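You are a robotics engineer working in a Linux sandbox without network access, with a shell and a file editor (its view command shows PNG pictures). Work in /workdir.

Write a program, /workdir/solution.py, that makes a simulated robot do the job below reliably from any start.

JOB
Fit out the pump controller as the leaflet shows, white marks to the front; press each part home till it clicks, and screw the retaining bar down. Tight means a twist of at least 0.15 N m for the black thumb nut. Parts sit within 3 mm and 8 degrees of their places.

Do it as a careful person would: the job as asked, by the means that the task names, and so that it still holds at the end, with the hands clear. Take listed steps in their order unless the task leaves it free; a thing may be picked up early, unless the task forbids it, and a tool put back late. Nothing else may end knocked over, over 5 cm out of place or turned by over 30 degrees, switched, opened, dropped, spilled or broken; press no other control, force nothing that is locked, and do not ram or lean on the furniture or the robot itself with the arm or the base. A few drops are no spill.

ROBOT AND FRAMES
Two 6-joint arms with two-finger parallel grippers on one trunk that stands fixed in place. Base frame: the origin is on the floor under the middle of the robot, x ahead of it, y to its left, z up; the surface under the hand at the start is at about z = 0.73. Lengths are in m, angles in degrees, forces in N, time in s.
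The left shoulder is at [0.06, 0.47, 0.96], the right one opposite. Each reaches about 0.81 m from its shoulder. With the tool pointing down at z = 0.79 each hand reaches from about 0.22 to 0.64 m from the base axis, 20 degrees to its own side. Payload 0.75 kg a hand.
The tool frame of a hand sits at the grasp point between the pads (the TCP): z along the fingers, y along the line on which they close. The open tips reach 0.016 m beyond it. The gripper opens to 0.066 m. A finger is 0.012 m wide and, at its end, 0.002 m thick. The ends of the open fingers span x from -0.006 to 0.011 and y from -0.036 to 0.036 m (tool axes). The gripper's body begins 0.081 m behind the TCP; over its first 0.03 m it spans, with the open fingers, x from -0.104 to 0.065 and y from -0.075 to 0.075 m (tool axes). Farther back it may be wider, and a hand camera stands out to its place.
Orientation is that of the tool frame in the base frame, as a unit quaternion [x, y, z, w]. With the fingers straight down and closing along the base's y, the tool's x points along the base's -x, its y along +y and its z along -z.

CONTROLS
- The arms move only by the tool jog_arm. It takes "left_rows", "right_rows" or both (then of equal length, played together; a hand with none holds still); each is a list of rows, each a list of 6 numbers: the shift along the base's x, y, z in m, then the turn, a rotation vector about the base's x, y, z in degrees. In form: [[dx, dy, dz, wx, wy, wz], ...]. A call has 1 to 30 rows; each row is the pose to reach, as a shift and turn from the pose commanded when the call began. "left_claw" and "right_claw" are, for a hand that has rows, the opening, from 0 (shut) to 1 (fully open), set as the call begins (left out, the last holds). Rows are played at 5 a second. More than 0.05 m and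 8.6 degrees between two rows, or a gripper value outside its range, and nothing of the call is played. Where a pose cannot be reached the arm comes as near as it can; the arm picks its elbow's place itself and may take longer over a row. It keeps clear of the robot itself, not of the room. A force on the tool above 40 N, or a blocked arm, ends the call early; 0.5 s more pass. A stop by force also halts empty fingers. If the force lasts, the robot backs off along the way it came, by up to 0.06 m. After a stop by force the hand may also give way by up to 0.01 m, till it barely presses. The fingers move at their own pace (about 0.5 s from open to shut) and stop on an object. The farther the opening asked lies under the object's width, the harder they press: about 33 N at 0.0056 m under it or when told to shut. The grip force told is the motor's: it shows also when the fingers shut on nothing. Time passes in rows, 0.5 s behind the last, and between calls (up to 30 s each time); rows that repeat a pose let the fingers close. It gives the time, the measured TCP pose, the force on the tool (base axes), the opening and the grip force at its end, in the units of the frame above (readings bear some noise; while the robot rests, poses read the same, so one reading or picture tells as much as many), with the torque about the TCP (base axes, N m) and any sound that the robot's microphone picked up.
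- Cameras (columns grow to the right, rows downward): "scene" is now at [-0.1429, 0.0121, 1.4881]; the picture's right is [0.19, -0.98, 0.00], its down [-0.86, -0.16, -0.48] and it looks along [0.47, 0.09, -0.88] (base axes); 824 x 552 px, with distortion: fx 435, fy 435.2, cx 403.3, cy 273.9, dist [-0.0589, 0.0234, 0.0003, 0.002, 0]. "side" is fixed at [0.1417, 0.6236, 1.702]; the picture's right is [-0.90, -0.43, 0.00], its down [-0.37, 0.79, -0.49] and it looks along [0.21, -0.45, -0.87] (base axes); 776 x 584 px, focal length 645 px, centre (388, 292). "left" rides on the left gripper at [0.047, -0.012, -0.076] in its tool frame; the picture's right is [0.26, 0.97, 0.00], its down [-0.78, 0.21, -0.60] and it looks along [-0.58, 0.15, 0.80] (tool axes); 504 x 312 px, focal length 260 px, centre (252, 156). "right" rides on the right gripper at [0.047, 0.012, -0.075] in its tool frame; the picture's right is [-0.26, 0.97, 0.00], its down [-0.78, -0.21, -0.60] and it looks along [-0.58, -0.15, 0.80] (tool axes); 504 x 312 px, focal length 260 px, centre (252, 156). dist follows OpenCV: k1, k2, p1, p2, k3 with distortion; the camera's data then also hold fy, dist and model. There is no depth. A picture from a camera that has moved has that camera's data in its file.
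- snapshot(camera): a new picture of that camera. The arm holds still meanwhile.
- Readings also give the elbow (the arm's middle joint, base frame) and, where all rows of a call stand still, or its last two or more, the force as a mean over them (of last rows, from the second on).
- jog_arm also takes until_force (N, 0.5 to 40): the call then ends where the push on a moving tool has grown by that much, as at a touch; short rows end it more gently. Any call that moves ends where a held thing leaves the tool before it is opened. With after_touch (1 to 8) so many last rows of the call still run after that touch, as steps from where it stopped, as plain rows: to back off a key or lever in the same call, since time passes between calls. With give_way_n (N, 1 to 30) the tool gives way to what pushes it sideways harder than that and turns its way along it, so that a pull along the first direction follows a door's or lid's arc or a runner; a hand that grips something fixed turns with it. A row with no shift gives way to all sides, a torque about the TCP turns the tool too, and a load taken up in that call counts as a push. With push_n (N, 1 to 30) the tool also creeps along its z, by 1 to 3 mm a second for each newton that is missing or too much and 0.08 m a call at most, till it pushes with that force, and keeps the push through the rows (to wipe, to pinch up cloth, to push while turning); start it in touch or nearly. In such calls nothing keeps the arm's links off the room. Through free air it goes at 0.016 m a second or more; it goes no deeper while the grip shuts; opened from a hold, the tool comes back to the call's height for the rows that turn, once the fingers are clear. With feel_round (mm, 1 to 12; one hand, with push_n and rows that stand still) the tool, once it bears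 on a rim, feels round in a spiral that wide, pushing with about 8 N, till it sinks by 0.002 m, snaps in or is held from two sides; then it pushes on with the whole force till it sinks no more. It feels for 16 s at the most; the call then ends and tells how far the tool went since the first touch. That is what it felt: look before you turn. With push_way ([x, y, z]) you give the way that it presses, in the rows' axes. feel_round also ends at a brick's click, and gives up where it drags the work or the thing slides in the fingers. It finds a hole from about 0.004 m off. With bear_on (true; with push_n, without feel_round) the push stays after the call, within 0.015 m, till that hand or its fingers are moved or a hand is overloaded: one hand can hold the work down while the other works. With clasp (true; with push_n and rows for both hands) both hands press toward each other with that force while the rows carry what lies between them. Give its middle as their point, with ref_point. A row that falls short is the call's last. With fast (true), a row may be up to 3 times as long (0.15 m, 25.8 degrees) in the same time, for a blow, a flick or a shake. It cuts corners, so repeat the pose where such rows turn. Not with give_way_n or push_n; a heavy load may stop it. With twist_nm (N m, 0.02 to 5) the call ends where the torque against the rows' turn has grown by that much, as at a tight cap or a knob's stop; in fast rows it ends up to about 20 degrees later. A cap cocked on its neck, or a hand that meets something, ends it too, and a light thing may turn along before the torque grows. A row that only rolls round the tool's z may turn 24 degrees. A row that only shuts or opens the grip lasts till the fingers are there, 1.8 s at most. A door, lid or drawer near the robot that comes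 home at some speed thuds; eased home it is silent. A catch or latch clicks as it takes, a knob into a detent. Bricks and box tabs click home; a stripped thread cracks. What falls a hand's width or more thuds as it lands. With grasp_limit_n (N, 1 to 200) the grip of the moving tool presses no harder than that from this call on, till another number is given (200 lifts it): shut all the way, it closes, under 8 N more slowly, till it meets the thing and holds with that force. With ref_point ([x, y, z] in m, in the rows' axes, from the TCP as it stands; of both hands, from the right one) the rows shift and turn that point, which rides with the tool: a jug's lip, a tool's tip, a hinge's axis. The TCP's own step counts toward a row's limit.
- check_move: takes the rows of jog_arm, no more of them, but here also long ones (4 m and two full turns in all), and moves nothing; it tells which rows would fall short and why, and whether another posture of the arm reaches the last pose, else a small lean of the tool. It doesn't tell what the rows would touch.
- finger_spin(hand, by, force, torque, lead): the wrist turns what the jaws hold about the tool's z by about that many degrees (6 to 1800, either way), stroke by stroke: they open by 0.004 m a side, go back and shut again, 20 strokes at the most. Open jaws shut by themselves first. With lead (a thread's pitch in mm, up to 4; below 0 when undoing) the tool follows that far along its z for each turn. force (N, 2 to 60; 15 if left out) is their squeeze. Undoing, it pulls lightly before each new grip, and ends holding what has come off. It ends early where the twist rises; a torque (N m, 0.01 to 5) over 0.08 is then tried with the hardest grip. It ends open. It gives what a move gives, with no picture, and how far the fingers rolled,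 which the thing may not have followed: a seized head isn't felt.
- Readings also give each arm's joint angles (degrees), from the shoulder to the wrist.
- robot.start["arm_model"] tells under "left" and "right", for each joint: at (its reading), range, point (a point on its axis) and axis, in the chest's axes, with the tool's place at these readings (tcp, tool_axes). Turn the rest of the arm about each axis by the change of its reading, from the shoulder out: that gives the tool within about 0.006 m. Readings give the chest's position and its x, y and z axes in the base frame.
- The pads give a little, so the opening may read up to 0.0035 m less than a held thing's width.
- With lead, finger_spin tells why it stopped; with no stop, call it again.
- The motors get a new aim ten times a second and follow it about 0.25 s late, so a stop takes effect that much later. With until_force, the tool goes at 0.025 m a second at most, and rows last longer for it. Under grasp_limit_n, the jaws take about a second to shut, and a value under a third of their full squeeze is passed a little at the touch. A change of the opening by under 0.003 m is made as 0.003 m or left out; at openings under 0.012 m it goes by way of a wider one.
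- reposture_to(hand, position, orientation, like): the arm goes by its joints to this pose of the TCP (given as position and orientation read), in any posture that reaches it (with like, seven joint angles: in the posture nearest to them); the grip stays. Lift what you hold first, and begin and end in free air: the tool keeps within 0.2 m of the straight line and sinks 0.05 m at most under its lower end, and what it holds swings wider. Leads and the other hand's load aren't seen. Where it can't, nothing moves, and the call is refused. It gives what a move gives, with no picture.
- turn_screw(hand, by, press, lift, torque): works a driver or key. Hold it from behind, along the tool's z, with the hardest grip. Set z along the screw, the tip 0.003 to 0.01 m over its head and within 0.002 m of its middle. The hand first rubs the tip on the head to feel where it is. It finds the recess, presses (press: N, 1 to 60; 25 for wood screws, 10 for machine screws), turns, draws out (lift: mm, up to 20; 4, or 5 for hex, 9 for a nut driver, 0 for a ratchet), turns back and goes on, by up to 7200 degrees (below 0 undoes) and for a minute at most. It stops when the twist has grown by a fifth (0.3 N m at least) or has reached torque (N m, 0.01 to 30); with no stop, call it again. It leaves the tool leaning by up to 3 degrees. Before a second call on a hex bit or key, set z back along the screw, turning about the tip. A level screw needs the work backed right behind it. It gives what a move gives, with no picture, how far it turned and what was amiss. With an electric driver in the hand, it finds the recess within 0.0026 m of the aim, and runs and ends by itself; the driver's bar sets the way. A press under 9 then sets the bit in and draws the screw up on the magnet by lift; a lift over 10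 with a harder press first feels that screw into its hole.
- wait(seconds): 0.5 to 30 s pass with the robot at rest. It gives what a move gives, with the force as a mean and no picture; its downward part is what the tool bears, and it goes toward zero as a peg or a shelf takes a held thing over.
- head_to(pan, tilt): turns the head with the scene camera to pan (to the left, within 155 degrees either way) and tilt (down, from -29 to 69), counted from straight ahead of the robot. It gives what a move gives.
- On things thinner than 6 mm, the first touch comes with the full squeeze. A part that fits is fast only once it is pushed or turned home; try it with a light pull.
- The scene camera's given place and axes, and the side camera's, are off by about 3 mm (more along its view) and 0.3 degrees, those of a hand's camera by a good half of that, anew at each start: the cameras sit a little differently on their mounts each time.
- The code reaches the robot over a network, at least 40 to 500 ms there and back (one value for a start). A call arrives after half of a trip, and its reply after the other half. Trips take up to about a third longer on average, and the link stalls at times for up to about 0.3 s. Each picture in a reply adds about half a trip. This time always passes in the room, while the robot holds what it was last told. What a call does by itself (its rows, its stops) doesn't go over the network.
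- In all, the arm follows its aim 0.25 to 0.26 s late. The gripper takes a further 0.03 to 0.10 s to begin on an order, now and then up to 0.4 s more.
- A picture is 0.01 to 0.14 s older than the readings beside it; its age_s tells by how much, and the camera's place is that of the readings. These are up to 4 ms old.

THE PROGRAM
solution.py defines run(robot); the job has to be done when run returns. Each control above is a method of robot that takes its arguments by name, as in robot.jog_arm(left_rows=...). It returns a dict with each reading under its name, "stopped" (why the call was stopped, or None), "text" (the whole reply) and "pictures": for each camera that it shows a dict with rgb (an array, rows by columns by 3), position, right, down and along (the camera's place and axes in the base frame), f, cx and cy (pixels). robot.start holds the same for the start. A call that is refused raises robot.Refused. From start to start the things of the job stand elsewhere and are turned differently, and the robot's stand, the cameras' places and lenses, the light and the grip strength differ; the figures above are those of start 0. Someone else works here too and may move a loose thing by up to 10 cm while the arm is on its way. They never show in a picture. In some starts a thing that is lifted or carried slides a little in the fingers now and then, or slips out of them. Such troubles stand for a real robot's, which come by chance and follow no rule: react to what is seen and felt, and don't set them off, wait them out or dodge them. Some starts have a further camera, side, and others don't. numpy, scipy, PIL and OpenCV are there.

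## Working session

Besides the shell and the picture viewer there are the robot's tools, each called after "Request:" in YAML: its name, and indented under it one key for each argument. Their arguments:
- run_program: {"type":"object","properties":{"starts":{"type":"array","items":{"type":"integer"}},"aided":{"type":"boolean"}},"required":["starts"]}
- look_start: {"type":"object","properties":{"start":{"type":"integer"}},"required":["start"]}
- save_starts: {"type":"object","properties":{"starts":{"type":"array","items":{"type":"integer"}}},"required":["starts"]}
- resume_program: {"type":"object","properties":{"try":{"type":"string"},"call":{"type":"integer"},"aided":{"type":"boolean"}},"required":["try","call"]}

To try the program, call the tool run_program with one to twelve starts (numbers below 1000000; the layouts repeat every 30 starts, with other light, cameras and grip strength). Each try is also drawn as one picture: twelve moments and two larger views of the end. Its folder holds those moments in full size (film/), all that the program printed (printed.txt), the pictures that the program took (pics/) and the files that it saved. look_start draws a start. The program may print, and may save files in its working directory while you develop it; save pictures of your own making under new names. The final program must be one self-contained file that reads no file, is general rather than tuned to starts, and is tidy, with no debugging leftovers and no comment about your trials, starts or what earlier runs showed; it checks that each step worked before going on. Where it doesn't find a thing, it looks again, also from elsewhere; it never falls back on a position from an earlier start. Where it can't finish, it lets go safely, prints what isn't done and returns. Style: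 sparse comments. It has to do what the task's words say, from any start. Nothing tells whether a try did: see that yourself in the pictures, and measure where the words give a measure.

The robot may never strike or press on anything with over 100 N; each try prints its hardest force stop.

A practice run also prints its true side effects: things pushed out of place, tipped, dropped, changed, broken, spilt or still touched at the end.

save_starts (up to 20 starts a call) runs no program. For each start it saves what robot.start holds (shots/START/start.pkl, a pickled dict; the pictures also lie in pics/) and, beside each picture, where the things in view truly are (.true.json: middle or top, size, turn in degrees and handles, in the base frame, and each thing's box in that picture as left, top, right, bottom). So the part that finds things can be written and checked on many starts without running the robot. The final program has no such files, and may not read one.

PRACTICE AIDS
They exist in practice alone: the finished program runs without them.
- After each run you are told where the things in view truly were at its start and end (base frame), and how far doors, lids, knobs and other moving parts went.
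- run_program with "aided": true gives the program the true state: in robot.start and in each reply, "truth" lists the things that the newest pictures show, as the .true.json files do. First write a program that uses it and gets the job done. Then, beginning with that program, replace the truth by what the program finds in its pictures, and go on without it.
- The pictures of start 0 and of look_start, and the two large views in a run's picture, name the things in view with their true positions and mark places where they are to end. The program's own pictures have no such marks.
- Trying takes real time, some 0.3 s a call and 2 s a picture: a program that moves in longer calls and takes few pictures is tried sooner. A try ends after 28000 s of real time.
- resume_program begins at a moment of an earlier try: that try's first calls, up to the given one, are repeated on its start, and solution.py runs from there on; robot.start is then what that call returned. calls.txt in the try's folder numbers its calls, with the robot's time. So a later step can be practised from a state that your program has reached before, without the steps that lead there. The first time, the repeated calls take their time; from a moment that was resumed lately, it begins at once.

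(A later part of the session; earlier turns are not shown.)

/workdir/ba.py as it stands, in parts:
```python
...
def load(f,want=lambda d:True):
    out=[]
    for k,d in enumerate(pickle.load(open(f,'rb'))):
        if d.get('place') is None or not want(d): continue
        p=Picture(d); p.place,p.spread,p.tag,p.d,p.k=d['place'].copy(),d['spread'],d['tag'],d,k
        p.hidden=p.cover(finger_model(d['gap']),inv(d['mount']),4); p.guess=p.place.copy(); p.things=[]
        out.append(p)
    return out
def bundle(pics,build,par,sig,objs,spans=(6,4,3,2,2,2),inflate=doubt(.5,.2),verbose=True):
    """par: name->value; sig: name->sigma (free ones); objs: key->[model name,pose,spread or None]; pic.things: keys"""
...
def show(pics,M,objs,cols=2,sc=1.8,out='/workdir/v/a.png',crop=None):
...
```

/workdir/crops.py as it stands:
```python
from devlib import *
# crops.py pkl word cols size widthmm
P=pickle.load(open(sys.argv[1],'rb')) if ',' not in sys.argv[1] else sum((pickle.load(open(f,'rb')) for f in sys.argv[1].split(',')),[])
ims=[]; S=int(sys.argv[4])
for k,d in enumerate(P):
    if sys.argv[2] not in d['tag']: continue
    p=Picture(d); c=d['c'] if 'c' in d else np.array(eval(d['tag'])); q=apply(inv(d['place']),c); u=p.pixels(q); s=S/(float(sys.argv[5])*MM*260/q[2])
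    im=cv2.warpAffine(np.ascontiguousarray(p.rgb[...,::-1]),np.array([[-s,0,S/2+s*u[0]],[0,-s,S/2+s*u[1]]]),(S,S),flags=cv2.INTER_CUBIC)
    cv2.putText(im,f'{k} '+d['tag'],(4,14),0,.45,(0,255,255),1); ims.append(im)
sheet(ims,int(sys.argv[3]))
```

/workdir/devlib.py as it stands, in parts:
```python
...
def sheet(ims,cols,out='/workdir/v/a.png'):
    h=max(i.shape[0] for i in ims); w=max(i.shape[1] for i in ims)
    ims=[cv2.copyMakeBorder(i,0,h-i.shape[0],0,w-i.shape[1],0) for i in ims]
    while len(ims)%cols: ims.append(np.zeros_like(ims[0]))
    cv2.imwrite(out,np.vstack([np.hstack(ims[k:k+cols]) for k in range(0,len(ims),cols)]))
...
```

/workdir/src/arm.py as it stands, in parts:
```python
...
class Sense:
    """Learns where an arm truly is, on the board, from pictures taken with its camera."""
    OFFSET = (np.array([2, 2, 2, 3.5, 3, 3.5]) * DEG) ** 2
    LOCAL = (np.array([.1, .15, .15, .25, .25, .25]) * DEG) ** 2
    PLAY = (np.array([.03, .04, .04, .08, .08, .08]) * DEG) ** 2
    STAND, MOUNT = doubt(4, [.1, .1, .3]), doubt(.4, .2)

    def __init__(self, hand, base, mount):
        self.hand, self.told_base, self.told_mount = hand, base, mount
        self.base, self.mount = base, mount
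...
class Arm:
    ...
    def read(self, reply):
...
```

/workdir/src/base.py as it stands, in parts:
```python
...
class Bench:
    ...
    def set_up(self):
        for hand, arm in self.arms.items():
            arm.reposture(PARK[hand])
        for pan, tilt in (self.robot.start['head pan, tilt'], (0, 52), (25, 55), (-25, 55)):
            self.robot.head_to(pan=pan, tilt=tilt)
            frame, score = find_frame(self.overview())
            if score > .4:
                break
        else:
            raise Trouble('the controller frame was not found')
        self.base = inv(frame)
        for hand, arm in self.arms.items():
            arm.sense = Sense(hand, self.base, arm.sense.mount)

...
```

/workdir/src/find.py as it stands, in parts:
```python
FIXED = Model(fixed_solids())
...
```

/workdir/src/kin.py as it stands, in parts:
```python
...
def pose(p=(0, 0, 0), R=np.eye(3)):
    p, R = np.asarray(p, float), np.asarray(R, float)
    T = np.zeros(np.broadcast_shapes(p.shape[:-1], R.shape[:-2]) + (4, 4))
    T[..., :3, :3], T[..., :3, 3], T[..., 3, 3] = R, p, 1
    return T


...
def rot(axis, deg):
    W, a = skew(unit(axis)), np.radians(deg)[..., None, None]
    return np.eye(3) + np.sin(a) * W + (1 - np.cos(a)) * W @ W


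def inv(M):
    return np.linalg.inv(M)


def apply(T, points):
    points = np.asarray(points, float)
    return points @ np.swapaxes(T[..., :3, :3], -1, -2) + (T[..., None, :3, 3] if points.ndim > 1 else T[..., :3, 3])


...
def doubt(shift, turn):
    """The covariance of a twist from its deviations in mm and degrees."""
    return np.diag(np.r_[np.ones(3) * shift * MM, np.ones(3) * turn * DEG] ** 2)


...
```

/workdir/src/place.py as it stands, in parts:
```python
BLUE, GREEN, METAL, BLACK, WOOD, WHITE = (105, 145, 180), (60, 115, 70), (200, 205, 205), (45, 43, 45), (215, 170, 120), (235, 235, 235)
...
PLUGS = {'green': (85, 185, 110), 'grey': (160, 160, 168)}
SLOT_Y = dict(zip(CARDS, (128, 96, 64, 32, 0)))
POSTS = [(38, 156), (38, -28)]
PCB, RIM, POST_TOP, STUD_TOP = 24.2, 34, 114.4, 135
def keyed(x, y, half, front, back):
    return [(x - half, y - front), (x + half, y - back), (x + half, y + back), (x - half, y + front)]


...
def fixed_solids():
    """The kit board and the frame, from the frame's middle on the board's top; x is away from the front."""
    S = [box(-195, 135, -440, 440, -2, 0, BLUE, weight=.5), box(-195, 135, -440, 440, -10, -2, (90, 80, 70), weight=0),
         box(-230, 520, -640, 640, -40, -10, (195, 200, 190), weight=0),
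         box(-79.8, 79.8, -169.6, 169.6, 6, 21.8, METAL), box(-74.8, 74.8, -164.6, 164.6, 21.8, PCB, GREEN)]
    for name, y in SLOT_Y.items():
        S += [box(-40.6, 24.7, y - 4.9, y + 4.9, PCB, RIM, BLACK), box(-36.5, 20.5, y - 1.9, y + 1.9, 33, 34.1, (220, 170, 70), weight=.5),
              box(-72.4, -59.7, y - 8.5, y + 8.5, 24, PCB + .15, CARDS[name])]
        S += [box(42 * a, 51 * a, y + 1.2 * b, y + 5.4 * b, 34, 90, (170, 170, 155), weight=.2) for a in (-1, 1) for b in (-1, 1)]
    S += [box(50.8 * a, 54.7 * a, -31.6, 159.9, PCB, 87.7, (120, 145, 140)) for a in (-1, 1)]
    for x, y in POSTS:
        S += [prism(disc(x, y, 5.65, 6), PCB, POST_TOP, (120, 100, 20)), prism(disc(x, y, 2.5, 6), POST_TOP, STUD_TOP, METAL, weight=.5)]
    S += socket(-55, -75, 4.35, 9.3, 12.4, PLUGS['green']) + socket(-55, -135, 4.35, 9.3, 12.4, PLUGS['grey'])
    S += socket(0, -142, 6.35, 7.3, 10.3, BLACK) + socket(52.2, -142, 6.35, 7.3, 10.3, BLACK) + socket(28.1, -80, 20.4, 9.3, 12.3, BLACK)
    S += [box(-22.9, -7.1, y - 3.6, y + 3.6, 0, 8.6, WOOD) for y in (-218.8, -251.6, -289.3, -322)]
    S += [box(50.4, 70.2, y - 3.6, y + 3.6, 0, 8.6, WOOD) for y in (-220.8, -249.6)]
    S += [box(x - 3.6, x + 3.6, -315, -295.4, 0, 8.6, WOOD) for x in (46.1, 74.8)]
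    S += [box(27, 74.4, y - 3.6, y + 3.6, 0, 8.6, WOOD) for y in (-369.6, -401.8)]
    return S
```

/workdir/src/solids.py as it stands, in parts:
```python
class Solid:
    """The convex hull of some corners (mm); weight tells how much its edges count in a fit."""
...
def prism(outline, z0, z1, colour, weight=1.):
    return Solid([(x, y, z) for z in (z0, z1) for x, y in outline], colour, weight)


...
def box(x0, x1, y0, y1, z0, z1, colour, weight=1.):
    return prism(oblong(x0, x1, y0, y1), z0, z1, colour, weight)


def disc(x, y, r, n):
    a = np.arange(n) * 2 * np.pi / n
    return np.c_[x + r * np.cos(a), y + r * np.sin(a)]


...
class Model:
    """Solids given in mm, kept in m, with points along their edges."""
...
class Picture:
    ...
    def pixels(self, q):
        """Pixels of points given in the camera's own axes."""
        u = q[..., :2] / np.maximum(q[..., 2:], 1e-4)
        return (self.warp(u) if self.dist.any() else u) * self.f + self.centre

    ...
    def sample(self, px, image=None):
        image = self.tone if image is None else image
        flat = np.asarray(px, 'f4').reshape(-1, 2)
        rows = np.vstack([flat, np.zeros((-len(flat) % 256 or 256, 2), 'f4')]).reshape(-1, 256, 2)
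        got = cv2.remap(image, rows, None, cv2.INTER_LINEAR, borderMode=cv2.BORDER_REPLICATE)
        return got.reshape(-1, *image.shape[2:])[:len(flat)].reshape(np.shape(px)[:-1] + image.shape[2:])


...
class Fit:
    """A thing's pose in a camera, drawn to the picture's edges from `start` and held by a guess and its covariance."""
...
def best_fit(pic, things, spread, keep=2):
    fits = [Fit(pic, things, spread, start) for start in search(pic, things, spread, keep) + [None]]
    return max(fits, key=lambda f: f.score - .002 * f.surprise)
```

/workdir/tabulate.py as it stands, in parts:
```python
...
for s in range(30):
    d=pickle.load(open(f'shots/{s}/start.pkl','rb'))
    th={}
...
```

View /workdir/v/b.png

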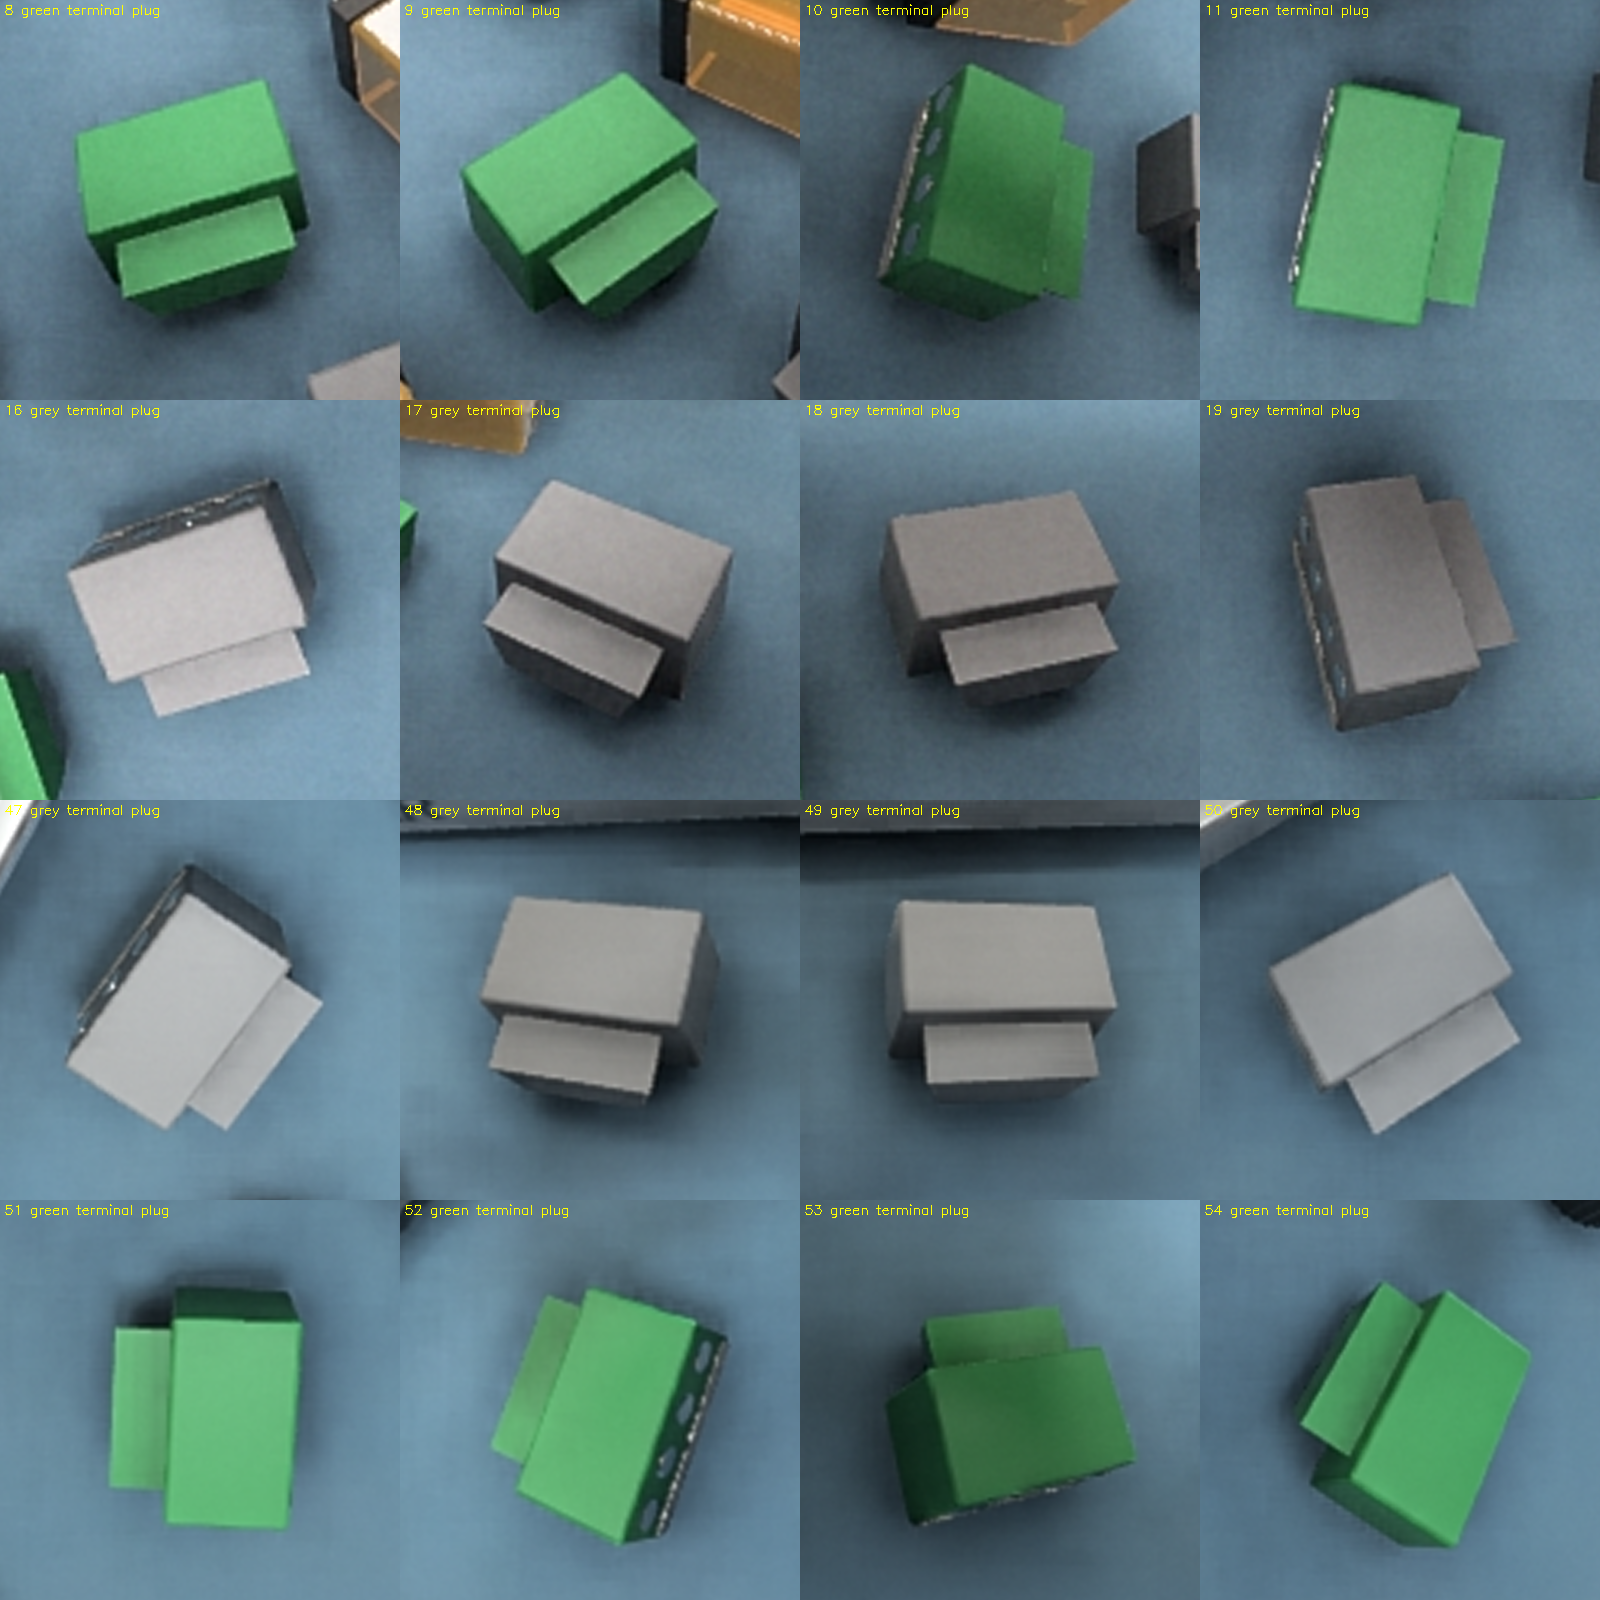

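View /workdir/v/c.png

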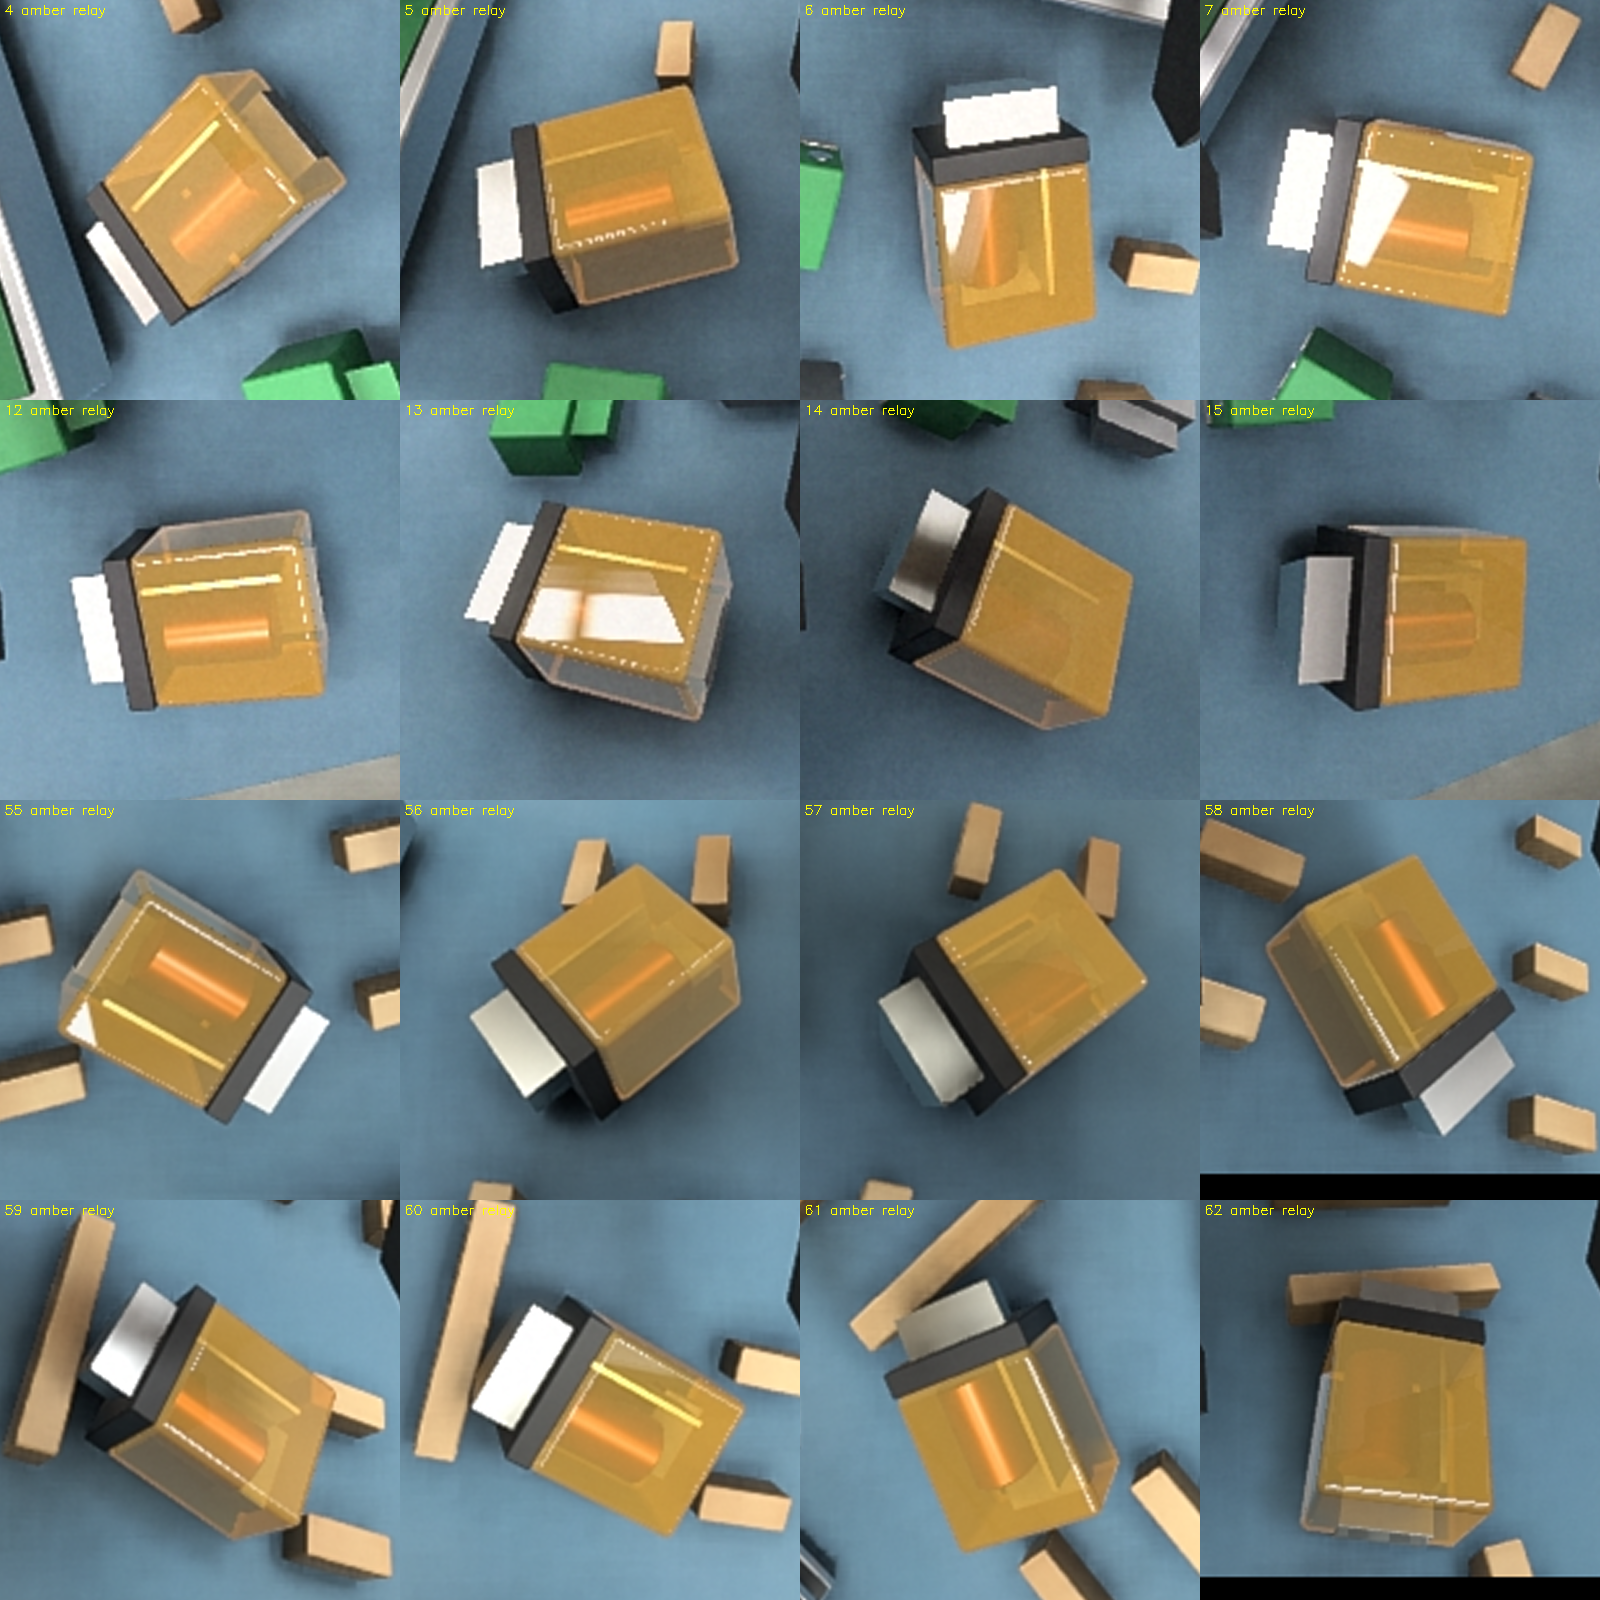

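```bash
cd /workdir; cat > t.py <<'E'
from ba import *
A=[load(f'runs/006_start{s}/pics.pkl',lambda d:'truth' in d) for s in (0,9)]
par=dict(tx=8,ty=15.5,tz=17,tpx=4,tpf=9,tpb=12,tpz=8.5,
 rx=10.5,ry=14,rz=34,rb=4,rbx=10.7,rby=14.2,rpx=6,rpf=7,rpb=10,rpz=8.5,nr=11.5,nz=14,nh=2.7)
def build(p):
    g=type('g',(),p); out={}
    for n,c in PLUGS.items(): out[n]=[box(-g.tx,g.tx,-g.ty,g.ty,0,g.tz,c),prism(keyed(0,0,g.tpx,g.tpf,g.tpb),-g.tpz,0,c)]
    out['relay']=[box(-g.rx,g.rx,-g.ry,g.ry,g.rb,g.rz,(185,135,60)),box(-g.rbx,g.rbx,-g.rby,g.rby,0,g.rb,BLACK),prism(keyed(0,0,g.rpx,g.rpf,g.rpb),-g.rpz,0,METAL)]
    out['nut']=[prism(disc(0,0,g.nr,20),0,g.nz,(55,55,58)),prism(disc(0,0,g.nh,8),g.nz-1,g.nz+.05,(10,10,10))]
    out['fixed']=fixed_solids()
    return out
objs={'fixed':['fixed',pose(),None]}; M0={n:Model(s) for n,s in build(par).items()}; pics=[]
for s,P in enumerate(A):
    for p in P:
        t=p.d['truth']; n=t['name']; key=(s,n,t['yaw'])
        if 'supply' in n: continue
        if key not in objs:
            m='nut' if 'nut' in n else 'relay' if 'relay' in n else n.split()[0]
            if m=='nut': objs[key]=[m,pose(p.d['c']*[1,1,0]),doubt([2,2,.01],.01)]
            else:
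                xo=rot(Z,t['yaw'])@X; R=np.array([Z,-xo,np.cross(xo,Z)]).T; c=p.d['c']*[1,1,0]+Z*t['size'][1]/2
                objs[key]=[m,pose(c-R[:,2]*(t['size'][2]/2-.0085),R),doubt([.3,2,2],[1.5,.1,.1])]
        p.things=['fixed',key]; pics.append(p)
M=bundle(pics,build,par,{n:1 for n in par},objs,spans=(7,5,4,3,2,2),inflate=doubt(1,.3))
show(pics[0:17:2]+pics[18:34:3],M,objs,5,crop=(380,65,np.array([0,0,.008])))
E
python t.py;  python crops.py runs/006_start0/pics.pkl,runs/006_start9/pics.pkl supply 4 450 130; cp v/a.png v/b.png; python t.py >/dev/null
```

```text
{'fixed': 0.59, 'nut': 0.76, 'relay': 0.68, 'green': 0.58, 'grey': 0.66}
tx=7.62±0.11, ty=15.32±0.05, tz=17.55±0.08, tpx=3.81±0.14, tpf=8.94±0.32, tpb=12.16±0.08, tpz=8.37±0.09, rx=10.15±0.12, ry=13.71±0.05, rz=34.58±0.08, rb=5.11±0.06, rbx=10.32±0.13, rby=13.85±0.06, rpx=6.36±0.16, rpf=6.76±0.24, rpb=10.19±0.07, rpz=8.21±0.08, nr=11.49±0.12, nz=11.64±0.44, nh=2.73±0.22
```

View /workdir/v/a.png

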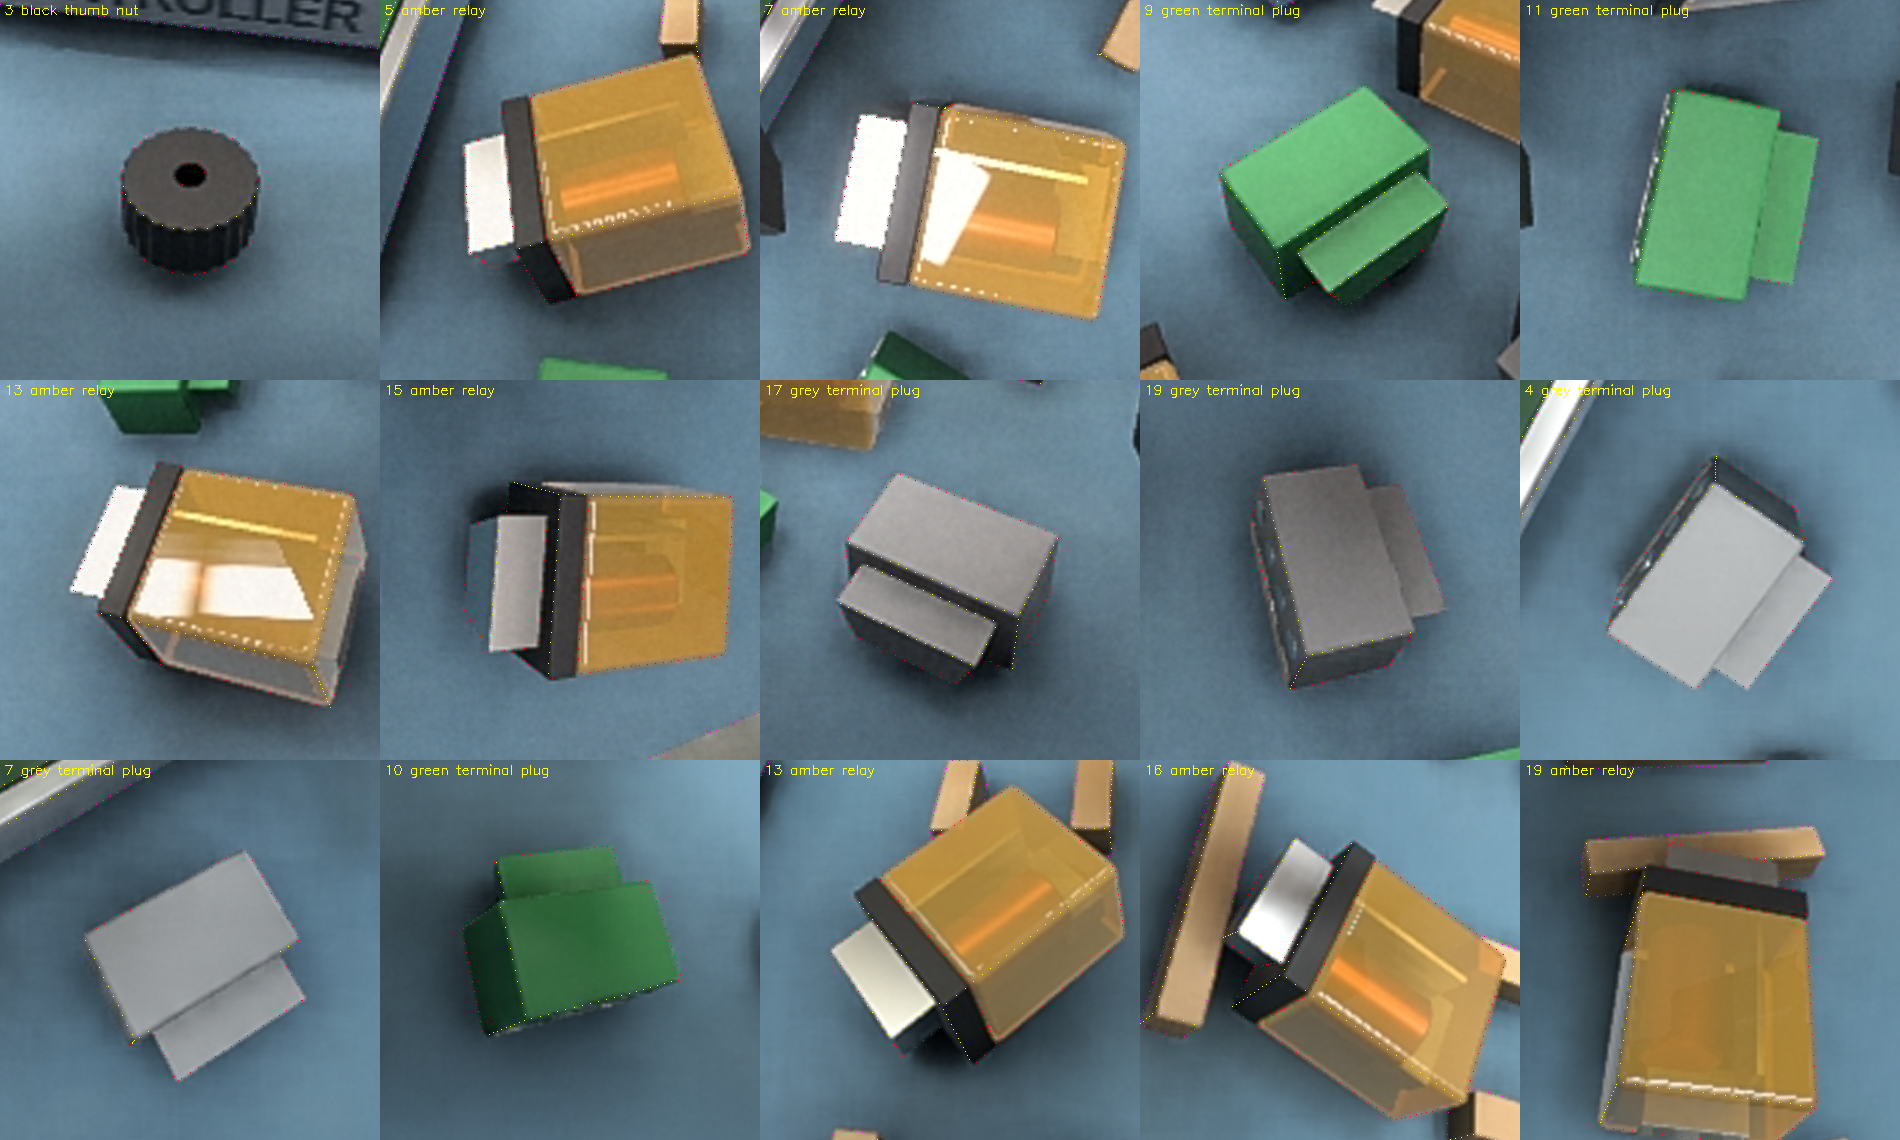

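View /workdir/v/b.png

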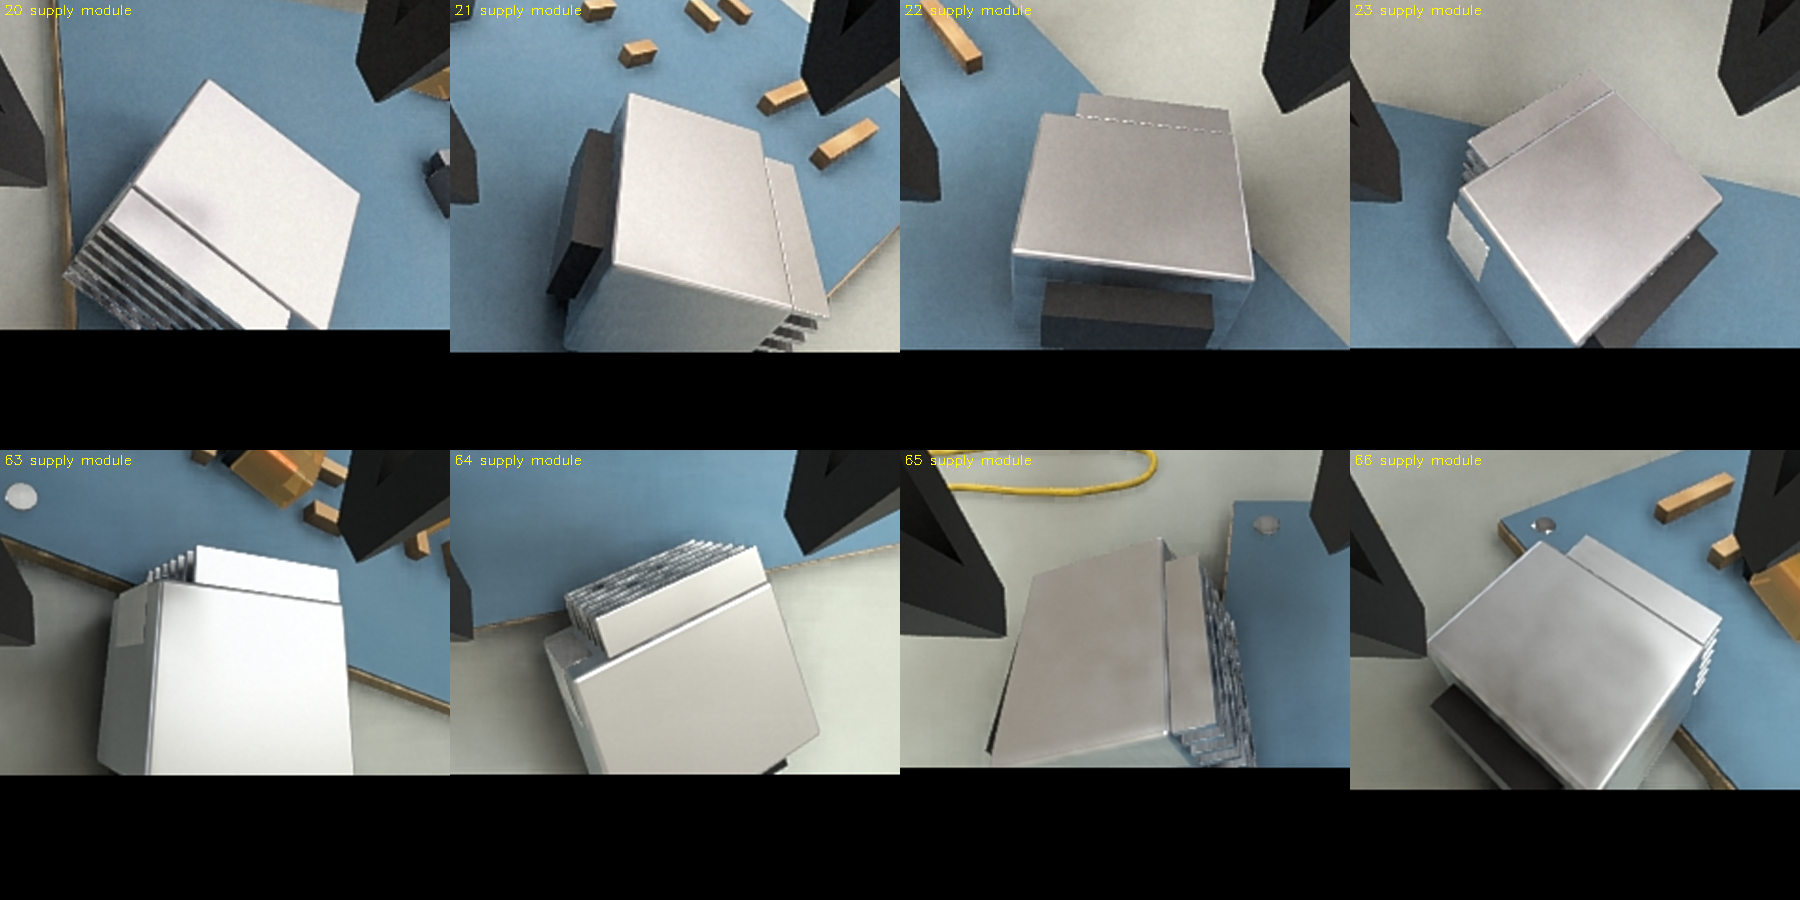

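```bash
cd /workdir; python - <<'E'
s=open('src/place.py').read()
s=s.replace("""        S += [box(42 * a, 51 * a, y + 1.2 * b, y + 5.4 * b, 34, 90, (170, 170, 155), weight=.2) for a in (-1, 1) for b in (-1, 1)]
""","""        for a, b in (1, 1), (1, -1), (-1, 1), (-1, -1):
            flare = [(x * a, y + v * b, z) for x in (45.5, 51.5) for v, z in ((1.2, 86), (6.1, 86), (4, 94.3), (6.1, 94.3))]
            S += [box(45.5 * a, 51 * a, y + 1.2 * b, y + 6.1 * b, 34, 86, (190, 190, 175), weight=.3), Solid(flare, (220, 220, 205), weight=.4)]
""")
s=s.replace("""    S += [box(-22.9,""","""    S += [box(-29.6, 80, y + 1.7 * b, y + 8.7 * b, 0, 19.9, BLACK) for y in RACK_Y for b in (-1, 1)]
    S += [box(-129.8, -80.2, y - 3.9, y + 3.9, 0, 11.8, WOOD) for y in (250, 370)]
    S += [box(-22.9,""")
s=s.replace("POSTS = [","RACK_Y = (220, 265, 310, 355, 400)\nPOSTS = [")
s=s.replace("disc(x, y, 5.65, 6), PCB, POST_TOP, (120, 100, 20)","disc(x, y, 5.75, 6), PCB, POST_TOP, (150, 120, 20)")
open('src/place.py','w').write(s)
E
cat > t.py <<'E'
from ba import *
A=[load(f'runs/006_start{s}/pics.pkl',lambda d:'supply' in d['tag']) for s in (0,9)]
par=dict(x=29,y=20,z=45,f0=-19,f1=27,fy=18,fz=55,px=20,pf=9,pb=12,pz=8,wy=10,w0=33,w1=44)
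def build(p):
    g=type('g',(),p); out={}
    out['supply']=[box(-g.x,g.x,-g.y,g.y,0,g.z,(185,185,190)),box(g.f0,g.f1,-g.fy,g.fy,g.z,g.fz,(185,185,190)),prism(keyed(0,0,g.px,g.pf,g.pb),-g.pz,0,BLACK),box(-g.x-.3,-g.x+1,-g.wy,g.wy,g.w0,g.w1,WHITE)]
    out['fixed']=fixed_solids()
    return out
objs={'fixed':['fixed',pose(),None]}; M0={n:Model(s) for n,s in build(par).items()}; pics=[]
for s,P in enumerate(A):
    best=[]
    for f in (90,-90):
        for yaw in range(0,360,15):
            R=rot(Z,yaw)@rot(X,f); T=pose(P[0].d['c']-R[:,2]*.0235,R); p=P[2]
            fit=best_fit(p,[(M0['supply'],inv(p.place)@T),(FIXED,inv(p.place))],doubt(2,7),1)
            T=p.place@fit.pose
            best.append((sum(Fit(q,[(M0['supply'],inv(q.place)@T),(FIXED,inv(q.place))],doubt(2,1)).score for q in P),f,yaw,T))
    best.sort(key=lambda b:-b[0]); print([(round(b[0],2),b[1],b[2]) for b in best[:6]])
    objs[s]=['supply',best[0][3],doubt(2,3)]
    for p in P: p.things=['fixed',s]; pics.append(p)
M=bundle(pics,build,par,{n:2 for n in par},objs,spans=(9,7,5,4,3,2,2),inflate=doubt(1,.3))
show(pics,M,objs,4,crop=(450,110,np.array([0,0,.023])))
E
time python t.py
```

```text
[(np.float64(2.42), -90, 225), (np.float64(2.42), -90, 240), (np.float64(2.15), 90, 45), (np.float64(2.14), 90, 60), (np.float64(2.09), 90, 30), (np.float64(1.76), -90, 30)]
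[(np.float64(2.49), -90, 105), (np.float64(2.37), -90, 120), (np.float64(2.03), 90, 285), (np.float64(1.45), 90, 30), (np.float64(1.44), 90, 15), (np.float64(1.29), 90, 180)]
{'fixed': 0.57, 'supply': 0.66}
x=28.81±0.07, y=19.67±0.22, z=44.54±0.19, f0=-18.78±0.17, f1=28.02±0.14, fy=19.44±0.27, fz=54.91±0.14, px=20.02±0.16, pf=8.98±0.47, pb=12.04±0.38, pz=8.20±0.12, wy=12.13±0.64, w0=29.88±0.27, w1=45.57±0.26
real	0m32.454s
user	0m31.383s
sys	0m1.215s
```

View /workdir/v/a.png

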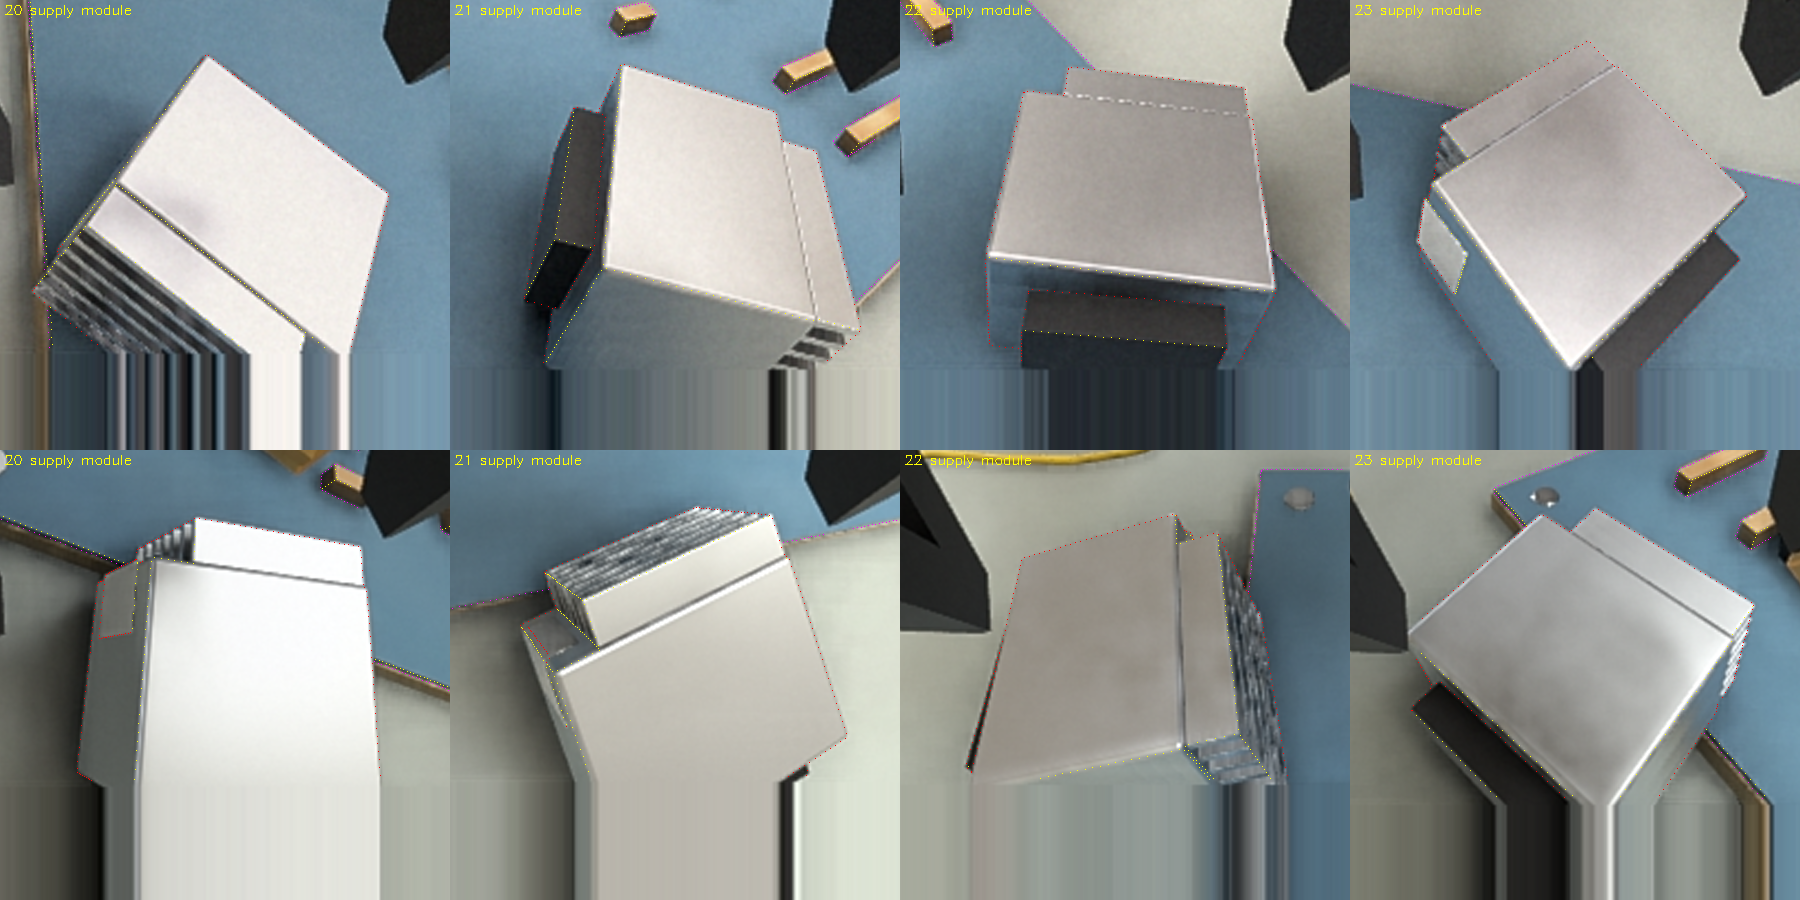

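```bash
cd /workdir; cat > t.py <<'E'
from devlib import *
import json
ims=[]
for s in range(0,30):
    st=pickle.load(open(f'shots/{s}/start.pkl','rb')); p=Picture(st['pictures']['scene'])
    th=json.load(open(f'shots/{s}/pics/000_scene.true.json')); th=th['things'] if isinstance(th,dict) else th
    F=[t for t in th if t['name']=='controller frame'][0]['centre']
    x,y=np.meshgrid(np.arange(.24,-.22,-.0015),np.arange(.04,-.52,-.0015),indexing='ij')
    px=p.pixels(apply(inv(p.told),np.stack([x+F[0],y+F[1],x*0+.75],-1)))
    im=np.ascontiguousarray(p.sample(px,p.rgb)[...,::-1]); cv2.putText(im,str(s),(4,14),0,.5,(0,0,255),1); ims.append(im)
sheet(ims,5)
E
python t.py
```

```text
(no output)
```

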